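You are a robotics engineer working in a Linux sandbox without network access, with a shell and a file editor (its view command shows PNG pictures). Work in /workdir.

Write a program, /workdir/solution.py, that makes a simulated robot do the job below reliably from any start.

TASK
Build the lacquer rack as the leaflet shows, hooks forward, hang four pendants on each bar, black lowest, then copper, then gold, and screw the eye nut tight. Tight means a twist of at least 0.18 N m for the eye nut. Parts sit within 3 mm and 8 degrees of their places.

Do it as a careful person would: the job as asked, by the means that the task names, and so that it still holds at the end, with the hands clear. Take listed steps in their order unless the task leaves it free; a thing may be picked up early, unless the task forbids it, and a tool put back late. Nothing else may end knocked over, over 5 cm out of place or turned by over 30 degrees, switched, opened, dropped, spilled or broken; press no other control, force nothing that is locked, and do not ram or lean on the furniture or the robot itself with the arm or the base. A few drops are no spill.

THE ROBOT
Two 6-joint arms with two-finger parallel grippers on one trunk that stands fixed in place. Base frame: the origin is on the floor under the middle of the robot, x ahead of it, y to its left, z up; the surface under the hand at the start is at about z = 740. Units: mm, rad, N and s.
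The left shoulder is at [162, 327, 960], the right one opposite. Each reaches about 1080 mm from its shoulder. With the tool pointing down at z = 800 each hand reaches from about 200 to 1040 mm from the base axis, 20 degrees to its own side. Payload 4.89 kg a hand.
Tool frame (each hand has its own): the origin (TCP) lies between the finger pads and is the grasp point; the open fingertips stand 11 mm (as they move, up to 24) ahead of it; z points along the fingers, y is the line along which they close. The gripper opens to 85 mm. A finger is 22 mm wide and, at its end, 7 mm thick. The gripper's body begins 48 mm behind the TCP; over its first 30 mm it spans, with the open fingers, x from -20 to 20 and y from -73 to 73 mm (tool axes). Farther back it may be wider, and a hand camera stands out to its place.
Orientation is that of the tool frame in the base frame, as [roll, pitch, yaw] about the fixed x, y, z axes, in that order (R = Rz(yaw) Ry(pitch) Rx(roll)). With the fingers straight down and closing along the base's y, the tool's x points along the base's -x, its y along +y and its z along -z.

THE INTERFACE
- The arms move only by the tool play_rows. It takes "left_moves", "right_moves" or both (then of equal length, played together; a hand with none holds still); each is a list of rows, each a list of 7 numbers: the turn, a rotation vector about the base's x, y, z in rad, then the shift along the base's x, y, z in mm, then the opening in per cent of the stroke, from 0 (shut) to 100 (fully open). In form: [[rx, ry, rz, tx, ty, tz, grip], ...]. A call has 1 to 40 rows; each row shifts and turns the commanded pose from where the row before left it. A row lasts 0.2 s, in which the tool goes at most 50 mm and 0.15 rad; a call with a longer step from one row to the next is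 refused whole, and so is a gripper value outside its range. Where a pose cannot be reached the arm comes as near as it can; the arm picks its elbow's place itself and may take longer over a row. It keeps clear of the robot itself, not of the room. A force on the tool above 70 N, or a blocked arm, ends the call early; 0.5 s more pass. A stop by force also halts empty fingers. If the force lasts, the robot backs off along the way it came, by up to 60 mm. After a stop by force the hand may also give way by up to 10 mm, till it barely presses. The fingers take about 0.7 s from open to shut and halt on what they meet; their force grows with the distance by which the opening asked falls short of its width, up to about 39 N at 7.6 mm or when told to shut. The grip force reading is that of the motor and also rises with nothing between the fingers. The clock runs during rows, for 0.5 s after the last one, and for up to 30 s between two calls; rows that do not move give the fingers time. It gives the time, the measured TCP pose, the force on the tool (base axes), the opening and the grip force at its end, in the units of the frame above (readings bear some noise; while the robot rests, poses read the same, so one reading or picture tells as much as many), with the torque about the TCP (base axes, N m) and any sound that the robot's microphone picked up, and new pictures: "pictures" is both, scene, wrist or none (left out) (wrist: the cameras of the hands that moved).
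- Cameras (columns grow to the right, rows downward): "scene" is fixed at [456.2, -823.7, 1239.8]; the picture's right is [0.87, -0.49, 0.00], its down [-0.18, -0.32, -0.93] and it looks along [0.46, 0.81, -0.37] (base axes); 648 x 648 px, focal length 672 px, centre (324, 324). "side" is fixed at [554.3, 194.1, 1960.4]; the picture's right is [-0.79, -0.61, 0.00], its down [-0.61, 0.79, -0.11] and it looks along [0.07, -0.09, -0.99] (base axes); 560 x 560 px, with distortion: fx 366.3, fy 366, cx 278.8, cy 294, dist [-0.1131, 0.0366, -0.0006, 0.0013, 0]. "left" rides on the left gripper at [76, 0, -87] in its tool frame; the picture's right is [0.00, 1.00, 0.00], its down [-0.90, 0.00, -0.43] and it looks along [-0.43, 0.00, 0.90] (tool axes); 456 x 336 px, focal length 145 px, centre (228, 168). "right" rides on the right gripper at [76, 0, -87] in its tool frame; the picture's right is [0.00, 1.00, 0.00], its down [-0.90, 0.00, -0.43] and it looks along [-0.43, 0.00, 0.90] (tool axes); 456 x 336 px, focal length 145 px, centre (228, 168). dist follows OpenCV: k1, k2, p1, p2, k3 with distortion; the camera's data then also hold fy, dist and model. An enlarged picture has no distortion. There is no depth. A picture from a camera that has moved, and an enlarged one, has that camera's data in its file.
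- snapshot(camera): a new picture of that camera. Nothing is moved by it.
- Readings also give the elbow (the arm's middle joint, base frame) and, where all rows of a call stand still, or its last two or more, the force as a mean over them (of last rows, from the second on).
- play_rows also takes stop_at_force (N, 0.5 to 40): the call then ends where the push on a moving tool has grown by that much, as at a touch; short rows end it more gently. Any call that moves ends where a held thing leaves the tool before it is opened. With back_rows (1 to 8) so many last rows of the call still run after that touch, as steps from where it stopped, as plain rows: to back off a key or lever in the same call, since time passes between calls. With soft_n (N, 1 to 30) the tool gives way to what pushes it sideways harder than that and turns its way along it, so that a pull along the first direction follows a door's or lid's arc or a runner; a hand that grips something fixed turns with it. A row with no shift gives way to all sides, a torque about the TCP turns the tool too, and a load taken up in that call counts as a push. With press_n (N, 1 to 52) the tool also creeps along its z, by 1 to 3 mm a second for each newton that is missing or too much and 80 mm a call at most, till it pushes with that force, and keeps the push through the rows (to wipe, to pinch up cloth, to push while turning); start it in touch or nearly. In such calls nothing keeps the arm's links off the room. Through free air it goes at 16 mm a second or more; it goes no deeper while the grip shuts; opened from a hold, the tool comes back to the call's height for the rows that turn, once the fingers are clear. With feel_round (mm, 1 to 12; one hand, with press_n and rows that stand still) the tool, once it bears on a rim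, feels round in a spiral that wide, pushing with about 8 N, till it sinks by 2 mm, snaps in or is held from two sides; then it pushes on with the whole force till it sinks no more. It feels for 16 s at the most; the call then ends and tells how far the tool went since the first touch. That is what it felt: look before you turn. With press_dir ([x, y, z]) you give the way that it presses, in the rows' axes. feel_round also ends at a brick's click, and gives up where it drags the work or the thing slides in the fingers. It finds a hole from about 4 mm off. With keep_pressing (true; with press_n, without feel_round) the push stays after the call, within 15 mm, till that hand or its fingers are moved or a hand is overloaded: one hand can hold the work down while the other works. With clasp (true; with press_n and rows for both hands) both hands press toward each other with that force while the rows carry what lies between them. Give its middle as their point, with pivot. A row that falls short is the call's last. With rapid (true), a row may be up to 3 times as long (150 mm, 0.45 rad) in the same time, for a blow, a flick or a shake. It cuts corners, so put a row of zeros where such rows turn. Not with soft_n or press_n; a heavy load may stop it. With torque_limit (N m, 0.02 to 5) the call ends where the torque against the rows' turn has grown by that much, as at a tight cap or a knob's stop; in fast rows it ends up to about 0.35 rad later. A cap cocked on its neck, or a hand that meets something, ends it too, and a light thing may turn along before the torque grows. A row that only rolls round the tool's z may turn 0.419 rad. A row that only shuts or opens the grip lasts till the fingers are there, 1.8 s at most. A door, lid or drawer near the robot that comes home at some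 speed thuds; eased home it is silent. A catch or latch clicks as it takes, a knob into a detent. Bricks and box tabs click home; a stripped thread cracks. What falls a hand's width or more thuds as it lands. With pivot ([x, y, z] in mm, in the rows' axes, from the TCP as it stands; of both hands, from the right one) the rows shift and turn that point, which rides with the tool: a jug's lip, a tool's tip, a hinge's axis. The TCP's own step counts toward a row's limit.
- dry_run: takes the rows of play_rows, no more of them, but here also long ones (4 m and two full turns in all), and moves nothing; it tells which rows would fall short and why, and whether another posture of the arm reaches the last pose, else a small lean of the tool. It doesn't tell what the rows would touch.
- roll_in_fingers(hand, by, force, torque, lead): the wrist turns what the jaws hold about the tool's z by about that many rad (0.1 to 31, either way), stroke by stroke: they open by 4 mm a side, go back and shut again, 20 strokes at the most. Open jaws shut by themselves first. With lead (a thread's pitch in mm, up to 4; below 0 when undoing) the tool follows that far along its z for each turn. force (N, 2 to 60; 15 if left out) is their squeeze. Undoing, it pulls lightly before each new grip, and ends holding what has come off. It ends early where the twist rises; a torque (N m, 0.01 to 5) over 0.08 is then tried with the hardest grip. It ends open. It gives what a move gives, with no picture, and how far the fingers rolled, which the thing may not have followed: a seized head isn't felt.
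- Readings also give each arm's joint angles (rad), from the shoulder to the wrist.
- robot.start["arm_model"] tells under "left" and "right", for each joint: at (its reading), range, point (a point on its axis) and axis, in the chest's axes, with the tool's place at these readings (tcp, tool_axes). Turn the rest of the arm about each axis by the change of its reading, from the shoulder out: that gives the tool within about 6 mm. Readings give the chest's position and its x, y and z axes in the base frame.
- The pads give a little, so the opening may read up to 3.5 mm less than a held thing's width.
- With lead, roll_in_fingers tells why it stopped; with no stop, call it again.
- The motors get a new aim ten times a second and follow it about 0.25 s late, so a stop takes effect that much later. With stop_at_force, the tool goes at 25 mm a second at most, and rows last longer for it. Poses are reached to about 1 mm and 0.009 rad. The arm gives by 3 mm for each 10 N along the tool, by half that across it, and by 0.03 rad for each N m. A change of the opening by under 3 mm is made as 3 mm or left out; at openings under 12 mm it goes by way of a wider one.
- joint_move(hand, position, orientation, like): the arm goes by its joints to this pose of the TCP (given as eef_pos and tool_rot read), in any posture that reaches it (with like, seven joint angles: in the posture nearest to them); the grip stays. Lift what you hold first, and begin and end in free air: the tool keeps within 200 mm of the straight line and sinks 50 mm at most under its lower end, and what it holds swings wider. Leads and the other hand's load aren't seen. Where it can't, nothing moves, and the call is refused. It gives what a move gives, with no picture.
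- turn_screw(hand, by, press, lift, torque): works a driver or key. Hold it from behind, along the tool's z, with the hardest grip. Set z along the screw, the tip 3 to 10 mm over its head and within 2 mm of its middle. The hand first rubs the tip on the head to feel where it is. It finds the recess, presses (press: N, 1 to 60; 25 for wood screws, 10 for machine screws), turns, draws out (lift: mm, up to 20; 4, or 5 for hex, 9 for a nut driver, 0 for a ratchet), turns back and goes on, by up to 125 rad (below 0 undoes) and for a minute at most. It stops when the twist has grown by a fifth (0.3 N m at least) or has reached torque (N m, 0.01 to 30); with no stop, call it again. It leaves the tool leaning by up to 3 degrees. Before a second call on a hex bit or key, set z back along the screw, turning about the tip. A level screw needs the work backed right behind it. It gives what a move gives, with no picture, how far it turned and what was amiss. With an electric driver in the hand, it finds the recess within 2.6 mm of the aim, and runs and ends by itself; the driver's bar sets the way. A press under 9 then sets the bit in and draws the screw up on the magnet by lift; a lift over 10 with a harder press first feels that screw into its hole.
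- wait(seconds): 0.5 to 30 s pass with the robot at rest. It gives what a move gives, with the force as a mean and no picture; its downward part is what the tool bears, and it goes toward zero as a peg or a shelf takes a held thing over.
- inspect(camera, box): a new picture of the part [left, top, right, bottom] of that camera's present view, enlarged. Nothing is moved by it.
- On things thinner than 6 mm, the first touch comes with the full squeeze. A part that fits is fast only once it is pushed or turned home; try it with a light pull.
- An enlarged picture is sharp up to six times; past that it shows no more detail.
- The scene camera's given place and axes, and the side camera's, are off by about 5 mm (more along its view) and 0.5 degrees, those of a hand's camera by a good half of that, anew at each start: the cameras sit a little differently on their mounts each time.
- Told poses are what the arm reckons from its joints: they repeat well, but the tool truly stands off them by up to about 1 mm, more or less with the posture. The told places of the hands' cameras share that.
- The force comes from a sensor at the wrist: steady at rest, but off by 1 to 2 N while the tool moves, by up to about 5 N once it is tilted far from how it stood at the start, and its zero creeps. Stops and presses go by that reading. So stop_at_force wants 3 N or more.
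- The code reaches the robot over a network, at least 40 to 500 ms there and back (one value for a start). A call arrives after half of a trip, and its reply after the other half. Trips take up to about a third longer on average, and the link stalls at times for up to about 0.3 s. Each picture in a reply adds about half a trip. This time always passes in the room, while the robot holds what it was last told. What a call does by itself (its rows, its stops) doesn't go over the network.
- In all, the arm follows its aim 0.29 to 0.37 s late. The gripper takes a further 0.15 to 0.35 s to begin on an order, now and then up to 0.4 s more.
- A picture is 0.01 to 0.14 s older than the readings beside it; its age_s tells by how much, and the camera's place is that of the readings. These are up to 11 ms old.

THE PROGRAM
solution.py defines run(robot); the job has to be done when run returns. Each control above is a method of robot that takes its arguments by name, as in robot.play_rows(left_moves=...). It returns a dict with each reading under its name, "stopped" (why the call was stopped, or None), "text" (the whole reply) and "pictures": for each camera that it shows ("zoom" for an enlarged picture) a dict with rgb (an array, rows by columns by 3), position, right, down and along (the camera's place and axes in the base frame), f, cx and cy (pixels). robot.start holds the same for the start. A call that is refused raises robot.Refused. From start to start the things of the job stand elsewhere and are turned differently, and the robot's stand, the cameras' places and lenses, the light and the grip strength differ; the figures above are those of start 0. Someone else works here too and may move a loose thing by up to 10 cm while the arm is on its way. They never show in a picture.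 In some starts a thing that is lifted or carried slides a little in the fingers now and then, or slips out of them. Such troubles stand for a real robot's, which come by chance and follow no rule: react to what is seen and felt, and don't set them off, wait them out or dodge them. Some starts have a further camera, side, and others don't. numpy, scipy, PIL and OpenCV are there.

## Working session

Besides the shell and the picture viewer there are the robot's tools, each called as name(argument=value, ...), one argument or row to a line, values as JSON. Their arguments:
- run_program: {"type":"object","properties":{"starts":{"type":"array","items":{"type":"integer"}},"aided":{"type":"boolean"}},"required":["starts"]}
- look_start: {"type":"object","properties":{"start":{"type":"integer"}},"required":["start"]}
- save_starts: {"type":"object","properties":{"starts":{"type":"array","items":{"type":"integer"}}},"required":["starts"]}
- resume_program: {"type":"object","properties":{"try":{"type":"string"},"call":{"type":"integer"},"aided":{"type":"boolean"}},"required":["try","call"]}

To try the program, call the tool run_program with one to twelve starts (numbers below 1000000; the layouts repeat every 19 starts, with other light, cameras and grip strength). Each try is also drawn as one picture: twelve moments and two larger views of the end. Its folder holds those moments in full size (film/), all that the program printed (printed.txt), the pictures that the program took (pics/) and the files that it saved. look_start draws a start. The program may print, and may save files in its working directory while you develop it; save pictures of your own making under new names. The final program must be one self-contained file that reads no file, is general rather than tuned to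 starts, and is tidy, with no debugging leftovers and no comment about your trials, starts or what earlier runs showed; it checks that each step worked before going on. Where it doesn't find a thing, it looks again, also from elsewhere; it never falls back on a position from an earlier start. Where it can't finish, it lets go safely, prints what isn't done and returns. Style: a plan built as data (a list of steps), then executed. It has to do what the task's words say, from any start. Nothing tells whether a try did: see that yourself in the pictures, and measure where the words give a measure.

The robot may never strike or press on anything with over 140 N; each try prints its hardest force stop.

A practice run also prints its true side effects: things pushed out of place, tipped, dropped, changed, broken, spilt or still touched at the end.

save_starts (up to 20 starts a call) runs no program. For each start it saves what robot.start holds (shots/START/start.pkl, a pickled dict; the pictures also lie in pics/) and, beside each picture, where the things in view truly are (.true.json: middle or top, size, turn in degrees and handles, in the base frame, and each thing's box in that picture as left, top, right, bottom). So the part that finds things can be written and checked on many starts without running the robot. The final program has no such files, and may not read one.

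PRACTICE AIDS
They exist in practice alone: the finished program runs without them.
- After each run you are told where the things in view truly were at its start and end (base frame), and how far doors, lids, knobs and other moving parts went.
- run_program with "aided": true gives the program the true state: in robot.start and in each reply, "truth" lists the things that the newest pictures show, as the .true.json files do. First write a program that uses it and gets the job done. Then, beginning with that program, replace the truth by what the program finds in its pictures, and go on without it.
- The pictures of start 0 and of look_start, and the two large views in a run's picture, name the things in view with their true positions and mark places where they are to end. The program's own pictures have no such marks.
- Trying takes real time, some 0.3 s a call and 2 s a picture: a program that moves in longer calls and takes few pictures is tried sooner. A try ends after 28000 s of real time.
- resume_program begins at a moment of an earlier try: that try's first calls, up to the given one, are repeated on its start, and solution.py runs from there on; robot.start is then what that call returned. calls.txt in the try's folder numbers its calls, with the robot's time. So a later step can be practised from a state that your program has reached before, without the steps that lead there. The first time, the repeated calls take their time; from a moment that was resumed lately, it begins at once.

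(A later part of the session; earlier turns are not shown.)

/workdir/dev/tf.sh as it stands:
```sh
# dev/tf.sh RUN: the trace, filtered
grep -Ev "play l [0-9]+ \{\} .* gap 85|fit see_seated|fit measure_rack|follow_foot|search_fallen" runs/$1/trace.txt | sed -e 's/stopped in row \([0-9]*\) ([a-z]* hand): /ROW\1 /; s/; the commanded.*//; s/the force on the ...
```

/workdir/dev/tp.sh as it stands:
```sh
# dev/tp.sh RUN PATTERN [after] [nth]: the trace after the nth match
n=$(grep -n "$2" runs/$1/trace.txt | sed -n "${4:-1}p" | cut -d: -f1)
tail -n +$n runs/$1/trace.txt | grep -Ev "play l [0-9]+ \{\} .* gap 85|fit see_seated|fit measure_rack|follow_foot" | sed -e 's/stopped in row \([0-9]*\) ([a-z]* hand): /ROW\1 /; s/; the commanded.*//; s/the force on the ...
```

run_program(
  starts=[106,43,57,61,62,63,64,65,66,67,69,89],
)

```text
start 106: the program ran to its end; ended at 2047 s after 751 calls; force stops 0; side effects: none; picture: runs/030_start106/film.png
truly, at the start (base frame, mm): rack foot middle [753.0, -57.0, 859.0], turned -86.0 degrees; spacer sleeve middle [989.0, 272.0, 767.0], turned 148.0 degrees; hook bar middle [569.0, -95.0, 748.0], turned -119.0 degrees; black fan pendant middle [705.0, 185.0, 770.0], turned -90.0 degrees; black fan pendant middle [741.0, -225.0, 770.0], turned -90.0 degrees; black fan pendant middle [813.0, 185.0, 770.0], turned -90.0 degrees; black fan pendant middle [849.0, -225.0, 770.0], turned -90.0 degrees; spacer sleeve middle [887.0, 248.0, 767.0], turned 104.0 degrees; hook bar middle [880.0, -24.0, 748.0], turned -101.0 degrees; copper fan pendant middle [705.0, -225.0, 770.0], turned -90.0 degrees; copper fan pendant middle [777.0, 185.0, 770.0], turned -90.0 degrees; copper fan pendant middle [813.0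, -225.0, 770.0], turned -90.0 degrees; copper fan pendant middle [885.0, 185.0, 770.0], turned -90.0 degrees; spacer sleeve middle [942.0, -282.0, 767.0], turned 11.0 degrees; hook bar middle [970.0, -2.0, 748.0], turned -91.0 degrees; gold fan pendant middle [741.0, 185.0, 770.0], turned -90.0 degrees
truly, at the end (base frame, mm): rack foot middle [545.0, -32.0, 859.0], turned -84.0 degrees; spacer sleeve middle [569.0, -29.0, 853.0], turned 0.0 degrees; hook bar middle [559.0, -31.0, 818.0], turned -84.0 degrees; black fan pendant middle [547.0, 6.0, 800.0], turned -84.0 degrees; black fan pendant middle [555.0, -69.0, 800.0], turned -84.0 degrees; black fan pendant middle [540.0, 80.0, 800.0], turned -84.0 degrees; black fan pendant middle [562.0, -144.0, 800.0], turned -84.0 degrees; spacer sleeve middle [570.0, -29.0, 923.0], turned 174.0 degrees; hook bar middle [559.0, -31.0, 958.0], turned -84.0 degrees; copper fan pendant middle [562.0, -143.0, 870.0], turned -84.0 degrees; copper fan pendant middle [540.0, 81.0, 870.0], turned -84.0 degrees; copper fan pendant middle [547.0, 6.0, 870.0], turned -84.0 degrees; copper fan pendant middle [555.0, -69.0, 870.0], turned -84.0 degrees; spacer sleeve middle [570.0, -30.0, 783.0], turned 108.0 degrees; hook bar middle [559.0, -30.0, 888.0], turned -84.0 degrees; gold fan pendant middle [547.0, 6.0, 939.0], turned -84.0 degrees
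lay the far parts within reach: the nut isn't where it was
lay the far parts within reach: the nut isn't where it was
lay the far parts within reach: the nut isn't where it was
lay the far parts within reach: the nut isn't where it was
sleeve 2: stopped in row 6 (left hand): the held thing left the tool; the commanded pose is now the measured one
copper pendant 1: stopped in row 4 (right hand): the held thing left the tool; the commanded pose is now the measured one
copper pendant 1: stopped in row 5 (left hand): the held thing left the tool; the commanded pose is now the measured one
gold pendant 1: stopped in row 6 (left hand): the held thing left the tool; the commanded pose is now the measured one
The rack is built.
[751 calls, wall 2340 s, cpu 316 s, 316 MB]

start 43: the program ran to its end; ended at 1325 s after 451 calls; force stops 0; side effects: none; picture: runs/030_start43/film.png
truly, at the start (base frame, mm): rack foot middle [755.0, 30.0, 859.0], turned -90.0 degrees; spacer sleeve middle [760.0, 154.0, 767.0], turned -113.0 degrees; hook bar middle [563.0, 74.0, 748.0], turned -54.0 degrees; black fan pendant middle [655.0, 235.0, 770.0], turned -90.0 degrees; black fan pendant middle [691.0, -175.0, 770.0], turned -90.0 degrees; black fan pendant middle [763.0, 235.0, 770.0], turned -90.0 degrees; black fan pendant middle [799.0, -175.0, 770.0], turned -90.0 degrees; spacer sleeve middle [794.0, 331.0, 767.0], turned -136.0 degrees; hook bar middle [861.0, 30.0, 748.0], turned -90.0 degrees; copper fan pendant middle [655.0, -175.0, 770.0], turned -90.0 degrees; copper fan pendant middle [727.0, 235.0, 770.0], turned -90.0 degrees; copper fan pendant middle [763.0, -175.0, 770.0], turned -90.0 degrees; copper fan pendant middle [835.0, 235.0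, 770.0], turned -90.0 degrees; spacer sleeve middle [699.0, -103.0, 767.0], turned 139.0 degrees; hook bar middle [924.0, 30.0, 748.0], turned -90.0 degrees; gold fan pendant middle [691.0, 235.0, 770.0], turned -90.0 degrees
truly, at the end (base frame, mm): rack foot middle [499.0, 30.0, 859.0], turned -90.0 degrees; spacer sleeve middle [525.0, 30.0, 853.0], turned 141.0 degrees; hook bar middle [513.0, 30.0, 958.0], turned -90.0 degrees; black fan pendant middle [505.0, 68.0, 800.0], turned -91.0 degrees; black fan pendant middle [504.0, -8.0, 800.0], turned -91.0 degrees; black fan pendant middle [507.0, 143.0, 800.0], turned -91.0 degrees; black fan pendant middle [502.0, -83.0, 800.0], turned -91.0 degrees; spacer sleeve middle [524.0, 30.0, 923.0], turned -46.0 degrees; hook bar middle [512.0, 30.0, 888.0], turned -90.0 degrees; copper fan pendant middle [504.0, -8.0, 870.0], turned -90.0 degrees; copper fan pendant middle [505.0, 67.0, 870.0], turned -90.0 degrees; copper fan pendant middle [504.0, -83.0, 870.0], turned -90.0 degrees; copper fan pendant middle [505.0, 143.0, 869.0], turned -90.0 degrees; spacer sleeve middle [524.0, 29.0, 783.0], turned -27.0 degrees; hook bar middle [513.0, 30.0, 818.0], turned -91.0 degrees; gold fan pendant middle [505.0, 68.0, 939.0], turned -90.0 degrees
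lay the far parts within reach: stopped in row 4 (right hand): the held thing left the tool; the commanded pose is now the measured one
eye nut: stopped in row 7 (right hand): the held thing left the tool; the commanded pose is now the measured one
The rack is built.
[451 calls, wall 1710 s, cpu 166 s, 310 MB]

start 57: the program ran to its end; ended at 1201 s after 449 calls; force stops 0; side effects: none; picture: runs/030_start57/film.png
truly, at the start (base frame, mm): rack foot middle [852.0, -2.0, 859.0], turned -95.0 degrees; spacer sleeve middle [750.0, 42.0, 767.0], turned -110.0 degrees; hook bar middle [634.0, 40.0, 748.0], turned -61.0 degrees; black fan pendant middle [755.0, 185.0, 770.0], turned -90.0 degrees; black fan pendant middle [791.0, -225.0, 770.0], turned -90.0 degrees; black fan pendant middle [863.0, 185.0, 770.0], turned -90.0 degrees; black fan pendant middle [899.0, -225.0, 770.0], turned -90.0 degrees; spacer sleeve middle [928.0, 324.0, 767.0], turned -149.0 degrees; hook bar middle [962.0, -11.0, 748.0], turned -90.0 degrees; copper fan pendant middle [755.0, -225.0, 770.0], turned -90.0 degrees; copper fan pendant middle [827.0, 185.0, 770.0], turned -90.0 degrees; copper fan pendant middle [863.0, -225.0, 770.0], turned -90.0 degrees; copper fan pendant middle [935.0, 185.0, 770.0], turned -90.0 degrees; spacer sleeve middle [645.0, -109.0, 767.0], turned -8.0 degrees; hook bar middle [1024.0, -20.0, 748.0], turned -90.0 degrees; gold fan pendant middle [791.0, 185.0, 770.0], turned -90.0 degrees
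truly, at the end (base frame, mm): rack foot middle [596.0, -20.0, 859.0], turned -97.0 degrees; spacer sleeve middle [620.0, -23.0, 923.0], turned 63.0 degrees; hook bar middle [609.0, -22.0, 818.0], turned -97.0 degrees; black fan pendant middle [606.0, 16.0, 800.0], turned -97.0 degrees; black fan pendant middle [597.0, -58.0, 800.0], turned -97.0 degrees; black fan pendant middle [615.0, 91.0, 800.0], turned -97.0 degrees; black fan pendant middle [589.0, -133.0, 800.0], turned -97.0 degrees; spacer sleeve middle [621.0, -23.0, 853.0], turned 100.0 degrees; hook bar middle [609.0, -22.0, 888.0], turned -97.0 degrees; copper fan pendant middle [597.0, -58.0, 870.0], turned -97.0 degrees; copper fan pendant middle [606.0, 17.0, 870.0], turned -97.0 degrees; copper fan pendant middle [588.0, -133.0, 869.0], turned -97.0 degrees; copper fan pendant middle [615.0, 91.0, 870.0], turned -97.0 degrees; spacer sleeve middle [620.0, -23.0, 783.0], turned 72.0 degrees; hook bar middle [609.0, -22.0, 958.0], turned -96.0 degrees; gold fan pendant middle [606.0, 16.0, 939.0], turned -96.0 degrees
clear the foot's way: stopped in row 7 (left hand): the held thing left the tool; the commanded pose is now the measured one
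lay the far parts within reach: stopped in row 4 (right hand): the held thing left the tool; the commanded pose is now the measured one
The rack is built.
[449 calls, wall 1543 s, cpu 116 s, 306 MB]

start 61: the program ran to its end; ended at 1207 s after 437 calls; force stops 0; side effects: none; picture: runs/030_start61/film.png
truly, at the start (base frame, mm): rack foot middle [784.0, 26.0, 859.0], turned -95.0 degrees; spacer sleeve middle [800.0, 311.0, 767.0], turned 162.0 degrees; hook bar middle [587.0, 8.0, 748.0], turned -137.0 degrees; black fan pendant middle [705.0, 235.0, 770.0], turned -90.0 degrees; black fan pendant middle [741.0, -175.0, 770.0], turned -90.0 degrees; black fan pendant middle [813.0, 235.0, 770.0], turned -90.0 degrees; black fan pendant middle [849.0, -175.0, 770.0], turned -90.0 degrees; spacer sleeve middle [677.0, 313.0, 767.0], turned -154.0 degrees; hook bar middle [891.0, 46.0, 748.0], turned 94.0 degrees; copper fan pendant middle [705.0, -175.0, 770.0], turned -90.0 degrees; copper fan pendant middle [777.0, 235.0, 770.0], turned -90.0 degrees; copper fan pendant middle [813.0, -175.0, 770.0], turned -90.0 degrees; copper fan pendant middle [885.0, 235.0, 770.0], turned -90.0 degrees; spacer sleeve middle [838.0, -233.0, 767.0], turned -2.0 degrees; hook bar middle [967.0, 43.0, 748.0], turned -89.0 degrees; gold fan pendant middle [741.0, 235.0, 770.0], turned -90.0 degrees
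truly, at the end (base frame, mm): rack foot middle [548.0, 31.0, 859.0], turned -94.0 degrees; spacer sleeve middle [573.0, 28.0, 853.0], turned -157.0 degrees; hook bar middle [561.0, 30.0, 888.0], turned -94.0 degrees; black fan pendant middle [557.0, 67.0, 800.0], turned -95.0 degrees; black fan pendant middle [550.0, -7.0, 800.0], turned -95.0 degrees; black fan pendant middle [563.0, 142.0, 800.0], turned -95.0 degrees; black fan pendant middle [544.0, -81.0, 800.0], turned 85.0 degrees; spacer sleeve middle [573.0, 29.0, 783.0], turned 110.0 degrees; hook bar middle [561.0, 30.0, 958.0], turned -94.0 degrees; copper fan pendant middle [551.0, -7.0, 869.0], turned 86.0 degrees; copper fan pendant middle [556.0, 67.0, 870.0], turned -94.0 degrees; copper fan pendant middle [545.0, -82.0, 869.0], turned -94.0 degrees; copper fan pendant middle [561.0, 142.0, 870.0], turned -94.0 degrees; spacer sleeve middle [572.0, 29.0, 923.0], turned 173.0 degrees; hook bar middle [561.0, 30.0, 818.0], turned -95.0 degrees; gold fan pendant middle [556.0, 68.0, 940.0], turned -94.0 degrees
black pendant 4: stopped in row 5 (right hand): the held thing left the tool; the commanded pose is now the measured one
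copper pendant 2: stopped in row 6 (right hand): the held thing left the tool; the commanded pose is now the measured one
The rack is built.
[437 calls, wall 1545 s, cpu 139 s, 308 MB]

start 62: the program ran to its end; ended at 1044 s after 380 calls; force stops 0; side effects: none; picture: runs/030_start62/film.png
truly, at the start (base frame, mm): rack foot middle [755.0, 30.0, 859.0], turned -90.0 degrees; spacer sleeve middle [760.0, 154.0, 767.0], turned -113.0 degrees; hook bar middle [563.0, 74.0, 748.0], turned -54.0 degrees; black fan pendant middle [655.0, 235.0, 770.0], turned -90.0 degrees; black fan pendant middle [691.0, -175.0, 770.0], turned -90.0 degrees; black fan pendant middle [763.0, 235.0, 770.0], turned -90.0 degrees; black fan pendant middle [799.0, -175.0, 770.0], turned -90.0 degrees; spacer sleeve middle [794.0, 331.0, 767.0], turned -136.0 degrees; hook bar middle [861.0, 30.0, 748.0], turned -90.0 degrees; copper fan pendant middle [655.0, -175.0, 770.0], turned -90.0 degrees; copper fan pendant middle [727.0, 235.0, 770.0], turned -90.0 degrees; copper fan pendant middle [763.0, -175.0, 770.0], turned -90.0 degrees; copper fan pendant middle [835.0, 235.0, 770.0], turned -90.0 degrees; spacer sleeve middle [699.0, -103.0, 767.0], turned 139.0 degrees; hook bar middle [924.0, 30.0, 748.0], turned -90.0 degrees; gold fan pendant middle [691.0, 235.0, 770.0], turned -90.0 degrees
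truly, at the end (base frame, mm): rack foot middle [497.0, 26.0, 859.0], turned -90.0 degrees; spacer sleeve middle [522.0, 26.0, 853.0], turned 142.0 degrees; hook bar middle [511.0, 26.0, 958.0], turned -90.0 degrees; black fan pendant middle [503.0, 63.0, 800.0], turned -90.0 degrees; black fan pendant middle [503.0, -12.0, 800.0], turned -90.0 degrees; black fan pendant middle [503.0, 138.0, 800.0], turned -90.0 degrees; black fan pendant middle [504.0, -87.0, 800.0], turned -90.0 degrees; spacer sleeve middle [522.0, 26.0, 923.0], turned 135.0 degrees; hook bar middle [511.0, 26.0, 888.0], turned -90.0 degrees; copper fan pendant middle [503.0, -12.0, 870.0], turned -90.0 degrees; copper fan pendant middle [503.0, 63.0, 870.0], turned -90.0 degrees; copper fan pendant middle [504.0, -87.0, 870.0], turned -90.0 degrees; copper fan pendant middle [503.0, 138.0, 869.0], turned -90.0 degrees; spacer sleeve middle [523.0, 26.0, 783.0], turned -26.0 degrees; hook bar middle [511.0, 26.0, 818.0], turned -90.0 degrees; gold fan pendant middle [503.0, 63.0, 939.0], turned -90.0 degrees
bar 3: stopped in row 5 (left hand): the held thing left the tool; the commanded pose is now the measured one
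The rack is built.
[380 calls, wall 1414 s, cpu 122 s, 295 MB]

start 63: the program ran to its end; ended at 2004 s after 698 calls; force stops 0; side effects: none; picture: runs/030_start63/film.png
truly, at the start (base frame, mm): rack foot middle [786.0, 146.0, 859.0], turned 66.0 degrees; spacer sleeve middle [828.0, 429.0, 767.0], turned -118.0 degrees; hook bar middle [621.0, 96.0, 748.0], turned -100.0 degrees; black fan pendant middle [705.0, 285.0, 770.0], turned -90.0 degrees; black fan pendant middle [741.0, -125.0, 770.0], turned -90.0 degrees; black fan pendant middle [813.0, 285.0, 770.0], turned -90.0 degrees; black fan pendant middle [849.0, -125.0, 770.0], turned -90.0 degrees; spacer sleeve middle [661.0, 347.0, 767.0], turned 22.0 degrees; hook bar middle [911.0, 76.0, 748.0], turned -88.0 degrees; copper fan pendant middle [705.0, -125.0, 770.0], turned -90.0 degrees; copper fan pendant middle [777.0, 285.0, 770.0], turned -90.0 degrees; copper fan pendant middle [813.0, -125.0, 770.0], turned -90.0 degrees; copper fan pendant middle [885.0, 285.0, 770.0], turned -90.0 degrees; spacer sleeve middle [1020.0, -185.0, 767.0], turned 138.0 degrees; hook bar middle [974.0, 80.0, 748.0], turned -90.0 degrees; gold fan pendant middle [741.0, 285.0, 770.0], turned -90.0 degrees
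truly, at the end (base frame, mm): rack foot middle [540.0, 87.0, 859.0], turned 79.0 degrees; spacer sleeve middle [515.0, 91.0, 853.0], turned -68.0 degrees; hook bar middle [526.0, 90.0, 958.0], turned 79.0 degrees; black fan pendant middle [516.0, -21.0, 800.0], turned -100.0 degrees; black fan pendant middle [528.0, 52.0, 800.0], turned 80.0 degrees; black fan pendant middle [553.0, 200.0, 800.0], turned -100.0 degrees; black fan pendant middle [540.0, 125.0, 800.0], turned 80.0 degrees; spacer sleeve middle [515.0, 92.0, 783.0], turned -98.0 degrees; hook bar middle [527.0, 90.0, 888.0], turned 79.0 degrees; copper fan pendant middle [527.0, 52.0, 870.0], turned 79.0 degrees; copper fan pendant middle [541.0, 126.0, 870.0], turned -101.0 degrees; copper fan pendant middle [513.0, -23.0, 870.0], turned 79.0 degrees; copper fan pendant middle [555.0, 200.0, 870.0], turned -101.0 degrees; spacer sleeve middle [515.0, 92.0, 923.0], turned -144.0 degrees; hook bar middle [527.0, 90.0, 818.0], turned 80.0 degrees; gold fan pendant middle [527.0, 52.0, 940.0], turned -101.0 degrees
slide the foot within reach: stopped in row 20 (left hand): the held thing left the tool; the commanded pose is now the measured one
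slide the foot within reach: stopped in row 21 (left hand): the held thing left the tool; the commanded pose is now the measured one
clear the foot's way: the fingers missed the bar
sleeve 1: stopped in row 16 (left hand): the held thing left the tool; the commanded pose is now the measured one
bar 1: stopped in row 5 (left hand): the held thing left the tool; the commanded pose is now the measured one
copper pendant 2: stopped in row 4 (right hand): the held thing left the tool; the commanded pose is now the measured one
copper pendant 3: stopped in row 5 (left hand): the held thing left the tool; the commanded pose is now the measured one
gold pendant 1: stopped in row 5 (right hand): the held thing left the tool; the commanded pose is now the measured one
The rack is built.
[698 calls, wall 2107 s, cpu 220 s, 312 MB]

start 64: the program ran to its end; ended at 1106 s after 359 calls; force stops 0; side effects: none; picture: runs/030_start64/film.png
truly, at the start (base frame, mm): rack foot middle [660.0, -83.0, 859.0], turned -89.0 degrees; spacer sleeve middle [563.0, 48.0, 767.0], turned -118.0 degrees; hook bar middle [491.0, -137.0, 748.0], turned 91.0 degrees; black fan pendant middle [555.0, 135.0, 770.0], turned -90.0 degrees; black fan pendant middle [591.0, -275.0, 770.0], turned -90.0 degrees; black fan pendant middle [663.0, 135.0, 770.0], turned -90.0 degrees; black fan pendant middle [699.0, -275.0, 770.0], turned -90.0 degrees; spacer sleeve middle [649.0, 63.0, 767.0], turned 55.0 degrees; hook bar middle [761.0, -70.0, 748.0], turned -90.0 degrees; copper fan pendant middle [555.0, -275.0, 770.0], turned -90.0 degrees; copper fan pendant middle [627.0, 135.0, 770.0], turned -90.0 degrees; copper fan pendant middle [663.0, -275.0, 770.0],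 turned -90.0 degrees; copper fan pendant middle [735.0, 135.0, 770.0], turned -90.0 degrees; spacer sleeve middle [673.0, -211.0, 767.0], turned -41.0 degrees; hook bar middle [824.0, -70.0, 748.0], turned -90.0 degrees; gold fan pendant middle [591.0, 135.0, 770.0], turned -90.0 degrees
truly, at the end (base frame, mm): rack foot middle [477.0, -73.0, 859.0], turned -88.0 degrees; spacer sleeve middle [502.0, -73.0, 923.0], turned -72.0 degrees; hook bar middle [490.0, -73.0, 818.0], turned -89.0 degrees; black fan pendant middle [482.0, -36.0, 800.0], turned -89.0 degrees; black fan pendant middle [483.0, -111.0, 800.0], turned -89.0 degrees; black fan pendant middle [480.0, 38.0, 800.0], turned -89.0 degrees; black fan pendant middle [485.0, -186.0, 800.0], turned -89.0 degrees; spacer sleeve middle [502.0, -73.0, 783.0], turned -47.0 degrees; hook bar middle [490.0, -73.0, 888.0], turned -89.0 degrees; copper fan pendant middle [483.0, -111.0, 870.0], turned -89.0 degrees; copper fan pendant middle [482.0, -35.0, 870.0], turned -89.0 degrees; copper fan pendant middle [485.0, -186.0, 870.0], turned -89.0 degrees; copper fan pendant middle [480.0, 39.0, 870.0], turned -89.0 degrees; spacer sleeve middle [502.0, -73.0, 853.0], turned -24.0 degrees; hook bar middle [490.0, -73.0, 958.0], turned -88.0 degrees; gold fan pendant middle [482.0, -36.0, 939.0], turned -88.0 degrees
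The rack is built.
[359 calls, wall 1465 s, cpu 120 s, 280 MB]

start 65: the program ran to its end; ended at 1018 s after 363 calls; force stops 0; side effects: none; picture: runs/030_start65/film.png
truly, at the start (base frame, mm): rack foot middle [622.0, -49.0, 859.0], turned -73.0 degrees; spacer sleeve middle [819.0, 199.0, 767.0], turned -90.0 degrees; hook bar middle [417.0, 0.0, 748.0], turned -87.0 degrees; black fan pendant middle [555.0, 185.0, 770.0], turned -90.0 degrees; black fan pendant middle [591.0, -225.0, 770.0], turned -90.0 degrees; black fan pendant middle [663.0, 185.0, 770.0], turned -90.0 degrees; black fan pendant middle [699.0, -225.0, 770.0], turned -90.0 degrees; spacer sleeve middle [676.0, 90.0, 767.0], turned -113.0 degrees; hook bar middle [783.0, -4.0, 748.0], turned -93.0 degrees; copper fan pendant middle [555.0, -225.0, 770.0], turned -90.0 degrees; copper fan pendant middle [627.0, 185.0, 770.0], turned -90.0 degrees; copper fan pendant middle [663.0, -225.0, 770.0], turned -90.0 degrees; copper fan pendant middle [735.0, 185.0, 770.0], turned -90.0 degrees; spacer sleeve middle [808.0, -268.0, 767.0], turned -150.0 degrees; hook bar middle [709.0, 311.0, 748.0], turned -163.0 degrees; gold fan pendant middle [591.0, 185.0, 770.0], turned -90.0 degrees
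truly, at the end (base frame, mm): rack foot middle [477.0, -31.0, 859.0], turned -72.0 degrees; spacer sleeve middle [501.0, -22.0, 853.0], turned -102.0 degrees; hook bar middle [490.0, -27.0, 818.0], turned -72.0 degrees; black fan pendant middle [471.0, 7.0, 800.0], turned -72.0 degrees; black fan pendant middle [495.0, -64.0, 800.0], turned -72.0 degrees; black fan pendant middle [448.0, 78.0, 800.0], turned -72.0 degrees; black fan pendant middle [518.0, -136.0, 800.0], turned -72.0 degrees; spacer sleeve middle [501.0, -23.0, 783.0], turned 175.0 degrees; hook bar middle [490.0, -26.0, 888.0], turned -72.0 degrees; copper fan pendant middle [494.0, -65.0, 870.0], turned -72.0 degrees; copper fan pendant middle [471.0, 7.0, 870.0], turned -72.0 degrees; copper fan pendant middle [517.0, -136.0, 870.0], turned -72.0 degrees; copper fan pendant middle [449.0, 78.0, 869.0], turned -72.0 degrees; spacer sleeve middle [501.0, -23.0, 923.0], turned 138.0 degrees; hook bar middle [490.0, -26.0, 958.0], turned -72.0 degrees; gold fan pendant middle [471.0, 7.0, 939.0], turned -72.0 degrees
The rack is built.
[363 calls, wall 1419 s, cpu 131 s, 280 MB]

start 66: the program ran to its end; ended at 1813 s after 741 calls; force stops 0; side effects: none; picture: runs/030_start66/film.png
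truly, at the start (base frame, mm): rack foot middle [724.0, -50.0, 859.0], turned 161.0 degrees; spacer sleeve middle [843.0, 207.0, 767.0], turned 28.0 degrees; hook bar middle [508.0, -57.0, 748.0], turned -104.0 degrees; black fan pendant middle [655.0, 135.0, 770.0], turned -90.0 degrees; black fan pendant middle [691.0, -275.0, 770.0], turned -90.0 degrees; black fan pendant middle [763.0, 135.0, 770.0], turned -90.0 degrees; black fan pendant middle [799.0, -275.0, 770.0], turned -90.0 degrees; spacer sleeve middle [624.0, 209.0, 767.0], turned 173.0 degrees; hook bar middle [861.0, -70.0, 748.0], turned -90.0 degrees; copper fan pendant middle [655.0, -275.0, 770.0], turned -90.0 degrees; copper fan pendant middle [727.0, 135.0, 770.0], turned -90.0 degrees; copper fan pendant middle [763.0, -275.0, 770.0], turned -90.0 degrees; copper fan pendant middle [835.0, 135.0, 770.0], turned -90.0 degrees; spacer sleeve middle [952.0, -326.0, 767.0], turned 153.0 degrees; hook bar middle [924.0, -70.0, 748.0], turned -90.0 degrees; gold fan pendant middle [691.0, 135.0, 770.0], turned -90.0 degrees
truly, at the end (base frame, mm): rack foot middle [493.0, -56.0, 859.0], turned 138.0 degrees; spacer sleeve middle [476.0, -74.0, 853.0], turned -77.0 degrees; hook bar middle [484.0, -66.0, 818.0], turned 137.0 degrees; black fan pendant middle [517.0, -86.0, 800.0], turned 137.0 degrees; black fan pendant middle [571.0, -137.0, 800.0], turned 137.0 degrees; black fan pendant middle [462.0, -35.0, 800.0], turned 137.0 degrees; black fan pendant middle [407.0, 16.0, 800.0], turned -43.0 degrees; spacer sleeve middle [476.0, -74.0, 783.0], turned 130.0 degrees; hook bar middle [484.0, -66.0, 958.0], turned 137.0 degrees; copper fan pendant middle [573.0, -137.0, 870.0], turned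 137.0 degrees; copper fan pendant middle [517.0, -86.0, 870.0], turned 138.0 degrees; copper fan pendant middle [407.0, 15.0, 870.0], turned -43.0 degrees; copper fan pendant middle [462.0, -35.0, 870.0], turned 137.0 degrees; spacer sleeve middle [476.0, -74.0, 923.0], turned 111.0 degrees; hook bar middle [484.0, -66.0, 888.0], turned 137.0 degrees; gold fan pendant middle [517.0, -86.0, 940.0], turned 137.0 degrees
slide the foot within reach: stopped in row 22 (right hand): the held thing left the tool; the commanded pose is now the measured one
slide the foot within reach: stopped in row 20 (right hand): the held thing left the tool; the commanded pose is now the measured one
lay the far parts within reach: the nut isn't where it was
eye nut: no grip on the nut is free
eye nut: no grip on the nut is free
eye nut: no grip on the nut is free
eye nut: no grip on the nut is free
eye nut: no grip on the nut is free
eye nut: no grip on the nut is free
eye nut: no grip on the nut is free
ABORT too many troubles: no grip on the nut is free
[741 calls, wall 1842 s, cpu 323 s, 309 MB]

start 67: the program ran to its end; ended at 972 s after 376 calls; force stops 0; side effects: none; picture: runs/030_start67/film.png
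truly, at the start (base frame, mm): rack foot middle [805.0, -120.0, 859.0], turned -90.0 degrees; spacer sleeve middle [713.0, 174.0, 767.0], turned -174.0 degrees; hook bar middle [560.0, -125.0, 748.0], turned -52.0 degrees; black fan pendant middle [705.0, 85.0, 770.0], turned -90.0 degrees; black fan pendant middle [741.0, -325.0, 770.0], turned -90.0 degrees; black fan pendant middle [813.0, 85.0, 770.0], turned -90.0 degrees; black fan pendant middle [849.0, -325.0, 770.0], turned -90.0 degrees; spacer sleeve middle [703.0, 3.0, 767.0], turned -19.0 degrees; hook bar middle [911.0, -120.0, 748.0], turned -90.0 degrees; copper fan pendant middle [705.0, -325.0, 770.0], turned -90.0 degrees; copper fan pendant middle [777.0, 85.0, 770.0], turned -90.0 degrees; copper fan pendant middle [813.0, -325.0, 770.0], turned -90.0 degrees; copper fan pendant middle [885.0, 85.0, 770.0], turned -90.0 degrees; spacer sleeve middle [828.0, -234.0, 767.0], turned -164.0 degrees; hook bar middle [974.0, -120.0, 748.0], turned -90.0 degrees; gold fan pendant middle [741.0, 85.0, 770.0], turned -90.0 degrees
truly, at the end (base frame, mm): rack foot middle [552.0, -120.0, 859.0], turned -90.0 degrees; spacer sleeve middle [577.0, -120.0, 923.0], turned 96.0 degrees; hook bar middle [565.0, -121.0, 818.0], turned -90.0 degrees; black fan pendant middle [558.0, -83.0, 800.0], turned -90.0 degrees; black fan pendant middle [558.0, -158.0, 800.0], turned -90.0 degrees; black fan pendant middle [558.0, -8.0, 800.0], turned -90.0 degrees; black fan pendant middle [557.0, -234.0, 800.0], turned -90.0 degrees; spacer sleeve middle [577.0, -120.0, 783.0], turned -108.0 degrees; hook bar middle [565.0, -120.0, 888.0], turned -90.0 degrees; copper fan pendant middle [557.0, -157.0, 870.0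], turned -90.0 degrees; copper fan pendant middle [558.0, -82.0, 870.0], turned -90.0 degrees; copper fan pendant middle [557.0, -233.0, 870.0], turned -90.0 degrees; copper fan pendant middle [558.0, -8.0, 870.0], turned -90.0 degrees; spacer sleeve middle [577.0, -121.0, 853.0], turned 105.0 degrees; hook bar middle [566.0, -121.0, 958.0], turned -90.0 degrees; gold fan pendant middle [558.0, -83.0, 939.0], turned -90.0 degrees
bar 1: the fingers missed the bar
The rack is built.
[376 calls, wall 1332 s, cpu 102 s, 300 MB]

start 69: the program ran to its end; ended at 2128 s after 860 calls; force stops 0; side effects: none; picture: runs/030_start69/film.png
truly, at the start (base frame, mm): rack foot middle [724.0, 60.0, 859.0], turned 75.0 degrees; spacer sleeve middle [979.0, 285.0, 767.0], turned 135.0 degrees; hook bar middle [551.0, 4.0, 748.0], turned 84.0 degrees; black fan pendant middle [655.0, 235.0, 770.0], turned -90.0 degrees; black fan pendant middle [691.0, -175.0, 770.0], turned -90.0 degrees; black fan pendant middle [763.0, 235.0, 770.0], turned -90.0 degrees; black fan pendant middle [799.0, -175.0, 770.0], turned -90.0 degrees; spacer sleeve middle [911.0, 205.0, 767.0], turned 69.0 degrees; hook bar middle [849.0, 3.0, 748.0], turned -86.0 degrees; copper fan pendant middle [655.0, -175.0, 770.0], turned -90.0 degrees; copper fan pendant middle [727.0, 235.0, 770.0], turned -90.0 degrees; copper fan pendant middle [763.0, -175.0, 770.0], turned -90.0 degrees; copper fan pendant middle [835.0, 235.0, 770.0], turned -90.0 degrees; spacer sleeve middle [713.0, -234.0, 767.0], turned -177.0 degrees; hook bar middle [922.0, 31.0, 748.0], turned -90.0 degrees; gold fan pendant middle [691.0, 235.0, 770.0], turned -90.0 degrees
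truly, at the end (base frame, mm): rack foot middle [505.0, 22.0, 859.0], turned 75.0 degrees; spacer sleeve middle [480.0, 29.0, 923.0], turned -166.0 degrees; hook bar middle [492.0, 25.0, 888.0], turned 75.0 degrees; black fan pendant middle [508.0, 60.0, 800.0], turned 76.0 degrees; black fan pendant middle [490.0, -12.0, 800.0], turned 76.0 degrees; black fan pendant middle [527.0, 133.0, 800.0], turned -104.0 degrees; black fan pendant middle [472.0, -85.0, 800.0], turned 76.0 degrees; spacer sleeve middle [481.0, 28.0, 783.0], turned -55.0 degrees; hook bar middle [491.0, 25.0, 958.0], turned 75.0 degrees; copper fan pendant middle [489.0, -12.0, 870.0], turned -105.0 degrees; copper fan pendant middle [470.0, -86.0, 870.0], turned 75.0 degrees; copper fan pendant middle [509.0, 60.0, 870.0], turned 75.0 degrees; copper fan pendant middle [529.0, 132.0, 869.0], turned 75.0 degrees; spacer sleeve middle [481.0, 28.0, 853.0], turned 1.0 degrees; hook bar middle [492.0, 26.0, 818.0], turned 76.0 degrees; gold fan pendant middle [509.0, 60.0, 939.0], turned -105.0 degrees
clear the foot's way: stopped in row 8 (left hand): the held thing left the tool; the commanded pose is now the measured one
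lay the far parts within reach: the nut isn't where it was
lay the far parts within reach: the nut isn't where it was
black pendant 4: stopped in row 5 (left hand): the held thing left the tool; the commanded pose is now the measured one
copper pendant 1: stopped in row 10 (right hand): the held thing left the tool; the commanded pose is now the measured one
copper pendant 3: stopped in row 12 (left hand): the held thing left the tool; the commanded pose is now the measured one
copper pendant 4: stopped in row 11 (left hand): the held thing left the tool; the commanded pose is now the measured one
clear the foot's way: stopped in row 3 (left hand): the held thing left the tool; the commanded pose is now the measured one
copper pendant 4: stopped in row 7 (left hand): the held thing left the tool; the commanded pose is now the measured one
gold pendant 1: stopped in row 16 (right hand): the held thing left the tool; the commanded pose is now the measured one
The rack is built.
[860 calls, wall 2387 s, cpu 338 s, 307 MB]

start 89: the program ran to its end; ended at 1544 s after 543 calls; force stops 0; side effects: none; picture: runs/030_start89/film.png
truly, at the start (base frame, mm): rack foot middle [774.0, -104.0, 859.0], turned -87.0 degrees; spacer sleeve middle [612.0, 49.0, 767.0], turned -153.0 degrees; hook bar middle [560.0, -189.0, 748.0], turned -61.0 degrees; black fan pendant middle [705.0, 85.0, 770.0], turned -90.0 degrees; black fan pendant middle [741.0, -325.0, 770.0], turned -90.0 degrees; black fan pendant middle [813.0, 85.0, 770.0], turned -90.0 degrees; black fan pendant middle [849.0, -325.0, 770.0], turned -90.0 degrees; spacer sleeve middle [733.0, 185.0, 767.0], turned -139.0 degrees; hook bar middle [884.0, -140.0, 748.0], turned -95.0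 degrees; copper fan pendant middle [705.0, -325.0, 770.0], turned -90.0 degrees; copper fan pendant middle [777.0, 85.0, 770.0], turned -90.0 degrees; copper fan pendant middle [813.0, -325.0, 770.0], turned -90.0 degrees; copper fan pendant middle [885.0, 85.0, 770.0], turned -90.0 degrees; spacer sleeve middle [810.0, -243.0, 767.0], turned -20.0 degrees; hook bar middle [965.0, -135.0, 748.0], turned -89.0 degrees; gold fan pendant middle [741.0, 85.0, 770.0], turned -90.0 degrees
truly, at the end (base frame, mm): rack foot middle [550.0, -122.0, 859.0], turned -88.0 degrees; spacer sleeve middle [575.0, -121.0, 783.0], turned 107.0 degrees; hook bar middle [564.0, -121.0, 818.0], turned -88.0 degrees; black fan pendant middle [554.0, -85.0, 800.0], turned -88.0 degrees; black fan pendant middle [557.0, -159.0, 800.0], turned -88.0 degrees; black fan pendant middle [551.0, -9.0, 800.0], turned -88.0 degrees; black fan pendant middle [561.0, -233.0, 800.0], turned -88.0 degrees; spacer sleeve middle [575.0, -121.0, 923.0], turned 134.0 degrees; hook bar middle [564.0, -121.0, 888.0], turned -88.0 degrees; copper fan pendant middle [554.0, -84.0, 870.0], turned -88.0 degrees; copper fan pendant middle [560.0, -234.0, 870.0], turned -88.0 degrees; copper fan pendant middle [557.0, -159.0, 870.0], turned -88.0 degrees; copper fan pendant middle [551.0, -9.0, 870.0], turned -88.0 degrees; spacer sleeve middle [575.0, -120.0, 853.0], turned -128.0 degrees; hook bar middle [564.0, -121.0, 958.0], turned -88.0 degrees; gold fan pendant middle [554.0, -84.0, 939.0], turned -88.0 degrees
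lay the far parts within reach: stopped in row 30 (right hand): the held thing left the tool; the commanded pose is now the measured one
copper pendant 1: stopped in row 5 (left hand): the held thing left the tool; the commanded pose is now the measured one
bar 3: stopped in row 6 (right hand): the held thing left the tool; the commanded pose is now the measured one
The rack is built.
[543 calls, wall 1802 s, cpu 203 s, 306 MB]
```

```bash
cd /workdir; bash dev/tf.sh 030_start66 | grep -v "see_held\|fit hang\|see_post" | head -52 | cut -c1-190; echo ...; bash dev/tf.sh 030_start66 | grep -n "TROUBLE no grip" | head -1; bash dev/tp.sh 030_start66 "TROUBLE no grip" 12
```

```text
[25 36s] read ('foot(716,-74) bar(873,-70) bar(519,-61) bar(937,-70) sleeve(954,-326) sleeve(843,207) sleeve(623,208) nut(913,-253)', [])
[25 36s] PICK bar (519,-61,740) right w22 lean0>0 s12 -> (500,-300,740) up (0.00,0.00,1.00)
[27 59s]   fit see_resting bar m0.97 e0.86 n235 d (1.3,1.9,0.0) (0.0,0.0,0.2) at (519.9,-58.7,740.0) 165.9
[28 63s] p r 8 {'stop_': 10} (520.1,-58.7,767.3) F (-0.2,0.2,1.5) gap 36.5 
[29 65s] p r 1 {} (520.1,-58.7,767.2) F (-0.4,0.2,1.6) gap 22.0 
[31 70s] p r 2 {'stop_': 10} (499.7,-300.0,767.2) F (-0.5,0.7,3.2) gap 22.0 
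[33 73s] p r 1 {} (499.7,-300.0,767.2) F (-0.2,-0.2,0.8) gap 35.7 
[35 74s]   fit see_resting bar m0.97 e0.88 n233 d (-0.0,-0.2,0.0) (0.0,0.0,-0.2) at (500.0,-300.2,740.0) -164.4
[35 74s] PICK foot (716,-74,740) right w8 lean40>-18 s21 -> (480,-70,740) up (0.00,0.00,1.00)
[37 78s]   fit see_resting foot m0.93 e0.88 n203 d (1.8,0.7,0.0) (0.0,0.0,-0.0) at (717.4,-73.4,740.0) 71.5
[38 82s] p r 8 {'stop_': 10} (708.3,-70.7,821.8) F (0.3,-0.7,2.0) gap 35.7 
[39 84s] p r 1 {} (708.3,-70.7,821.8) F (0.3,0.3,2.3) gap 8.1 
[40 89s] TROUBLE ROW22 the held thing left the tool
[41 90s] p r 1 {} (566.7,-68.4,834.5) F (0.3,-0.3,1.1) gap 0.0 
[42 92s] p r 1 {} (566.7,-68.4,834.4) F (0.4,-0.3,0.9) gap 36.0 
[66 130s] review []
[66 130s] PICK foot (617,-81,740) right w8 lean40>-29 s22 -> (475,-70,740) up (-0.00,0.00,1.00)
[68 138s]   fit see_resting foot m0.91 e0.92 n203 d (2.3,0.7,0.0) (0.0,0.0,0.0) at (619.6,-80.6,740.0) 61.2
[69 142s] p r 8 {'stop_': 10} (612.0,-76.2,820.8) F (-1.0,0.2,1.1) gap 36.5 
[70 144s] p r 1 {} (611.7,-76.4,820.7) F (-1.8,-1.3,1.8) gap 8.1 
[71 149s] TROUBLE ROW20 the held thing left the tool
[72 150s] p r 1 {} (487.2,-66.1,833.6) F (0.2,-0.6,1.7) gap 0.0 
[73 151s] p r 1 {} (487.2,-66.1,833.6) F (0.2,-0.5,1.9) gap 36.0 
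[97 190s] review []
[97 190s] PICK foot (535,-84,740) right w8 lean40>-41 s22 -> (470,-70,740) up (-0.00,0.00,1.00)
[99 199s]   fit see_resting foot m0.88 e0.94 n203 d (1.8,0.9,0.0) (0.0,0.0,0.0) at (536.4,-83.2,740.0) 48.8
[100 204s] p r 8 {'stop_': 10} (529.3,-76.9,821.6) F (-0.7,0.2,1.7) gap 36.0 
[101 205s] p r 1 {} (529.0,-77.3,821.5) F (-1.7,-1.6,1.8) gap 8.1 
[103 210s] p r 1 {'stop_': 20} (465.5,-64.0,831.9) F (0.5,-8.6,17.2) gap 8.1 
[104 213s] p r 1 {} (465.5,-63.9,831.9) F (0.6,-0.6,1.7) gap 36.0 
[113 227s] PICK bar (937,-70,740) right w5 lean35>0 s6 -> (770,-90,740) up (0.00,0.00,1.00)
[116 236s]   fit see_resting bar m0.90 e0.46 n242 d (1.1,0.6,0.0) (0.0,0.0,0.1) at (937.8,-69.0,740.0) -179.5
[117 240s] p r 8 {'stop_': 10} (905.3,-32.3,770.0) F (-0.5,-0.8,2.5) gap 20.9 
[118 241s] p r 1 {} (905.9,-32.2,769.8) F (-0.1,-0.9,2.1) gap 4.9 
[120 246s] p r 2 {'stop_': 10} (760.9,-41.9,770.1) F (-1.0,-1.0,4.1) gap 4.9 
[122 249s] p r 1 {} (761.5,-42.9,769.1) F (0.2,-0.3,1.1) gap 20.9 
[124 251s]   fit see_resting bar m0.90 e0.43 n242 d (-0.6,-0.5,0.0) (0.0,0.0,-0.8) at (769.4,-90.5,740.0) 149.5
[124 251s] PICK nut (913,-253,756) right wNone lean25>26 s11 -> (800,-180,757) up (-0.95,0.00,-0.32)
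[126 255s]   fit see_resting nut m0.85 e0.00 n357 d (-0.4,-0.7,0.0) (-0.0,-0.0,-3.7) at (912.8,-253.6,756.5) 22.6
[127 260s] p r 8 {'stop_': 10} (899.4,-258.4,774.2) F (-0.3,-0.6,1.5) gap 38.0 
[128 261s] p r 1 {} (899.4,-258.3,774.1) F (-0.5,-0.4,1.5) gap 26.1 
[130 268s] p r 2 {'stop_': 10} (794.0,-167.6,773.9) F (-1.5,0.1,3.9) gap 26.1 
[132 271s] p r 1 {} (793.9,-167.6,773.0) F (-0.3,0.0,1.6) gap 38.3 
[133 272s] EXAMINE nut(796,-173,754)up(-0.95,0.00,-0.32)
[139 291s] best_spin m0.87/0.83 n549 at (797.1,-182.6,754.4) up(0.93,0.24,-0.29)
[139 291s]   -> nut(794,-175,754)up(0.95,-0.00,-0.32)
[139 291s] PICK nut (797,-183,757) right w26 lean43>-68 s12 -> (800,-180,745) up (-0.22,0.00,0.97)
[141 317s]   fit see_resting nut m0.66 e0.00 n340 d (0.6,-0.6,0.0) (4.8,-11.8,4.3) at (797.6,-183.1,756.6) -31.1
[142 321s] p r 8 {'stop_': 10} (791.4,-166.9,770.3) F (-1.2,0.8,1.2) gap 46.1 
[143 323s] p r 1 {} (791.4,-167.0,770.2) F (-0.8,0.6,1.0) gap 25.2 
[145 333s] p r 2 {'stop_': 10} (792.6,-167.4,764.0) F (-0.4,-0.1,10.1) gap 25.2 
[147 336s] p r 1 {} (792.6,-167.4,764.0) F (0.1,0.0,2.7) gap 46.4 
...
262:[447 1121s] TROUBLE no grip on the nut is free
[447 1121s] TROUBLE no grip on the nut is free
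[483 1180s] review [('nut', 'gold')]
[483 1180s] suspects nut(755,-223,748)up(0.00,0.00,1.00) nut(1024,558,754)up(-0.95,0.00,-0.32) nut(1026,632,754)up(-0.95,0.00,-0.32) nut(1026,635,754)up(-0.95,0.00,-0.32)
[483 1180s] EXAMINE nut(755,-223,748)up(0.00,0.00,1.00)
[489 1206s] search_fallen m0.84/0.75 n427 at (754.2,-221.4,739.7) up(-0.00,-0.00,1.00) | m0.84/0.75 n427 at (754.2,-221.4,739.7) up(-0.00,-0.00,1.00)
[489 1206s] best_spin m0.84/0.75 n428 at (754.3,-221.4,739.8) up(-0.00,-0.01,1.00)
[489 1206s]   -> nut(754,-221,749)up(0.00,-0.00,1.00)
[489 1206s] TROUBLE no grip on the nut is free
[525 1281s] review [('nut', 'gold')]
[525 1281s] suspects nut(753,-222,748)up(0.00,0.00,1.00) nut(744,-222,754)up(-0.95,0.00,-0.32) nut(1006,640,754)up(-0.95,0.00,-0.32) nut(1006,642,754)up(-0.95,0.00,-0.32)
[525 1281s] EXAMINE nut(753,-222,748)up(0.00,0.00,1.00)
[531 1308s] search_fallen m0.82/0.74 n422 at (754.2,-221.2,740.1) up(0.00,-0.00,1.00) | m0.82/0.74 n422 at (754.2,-221.2,740.1) up(0.00,-0.00,1.00)
```

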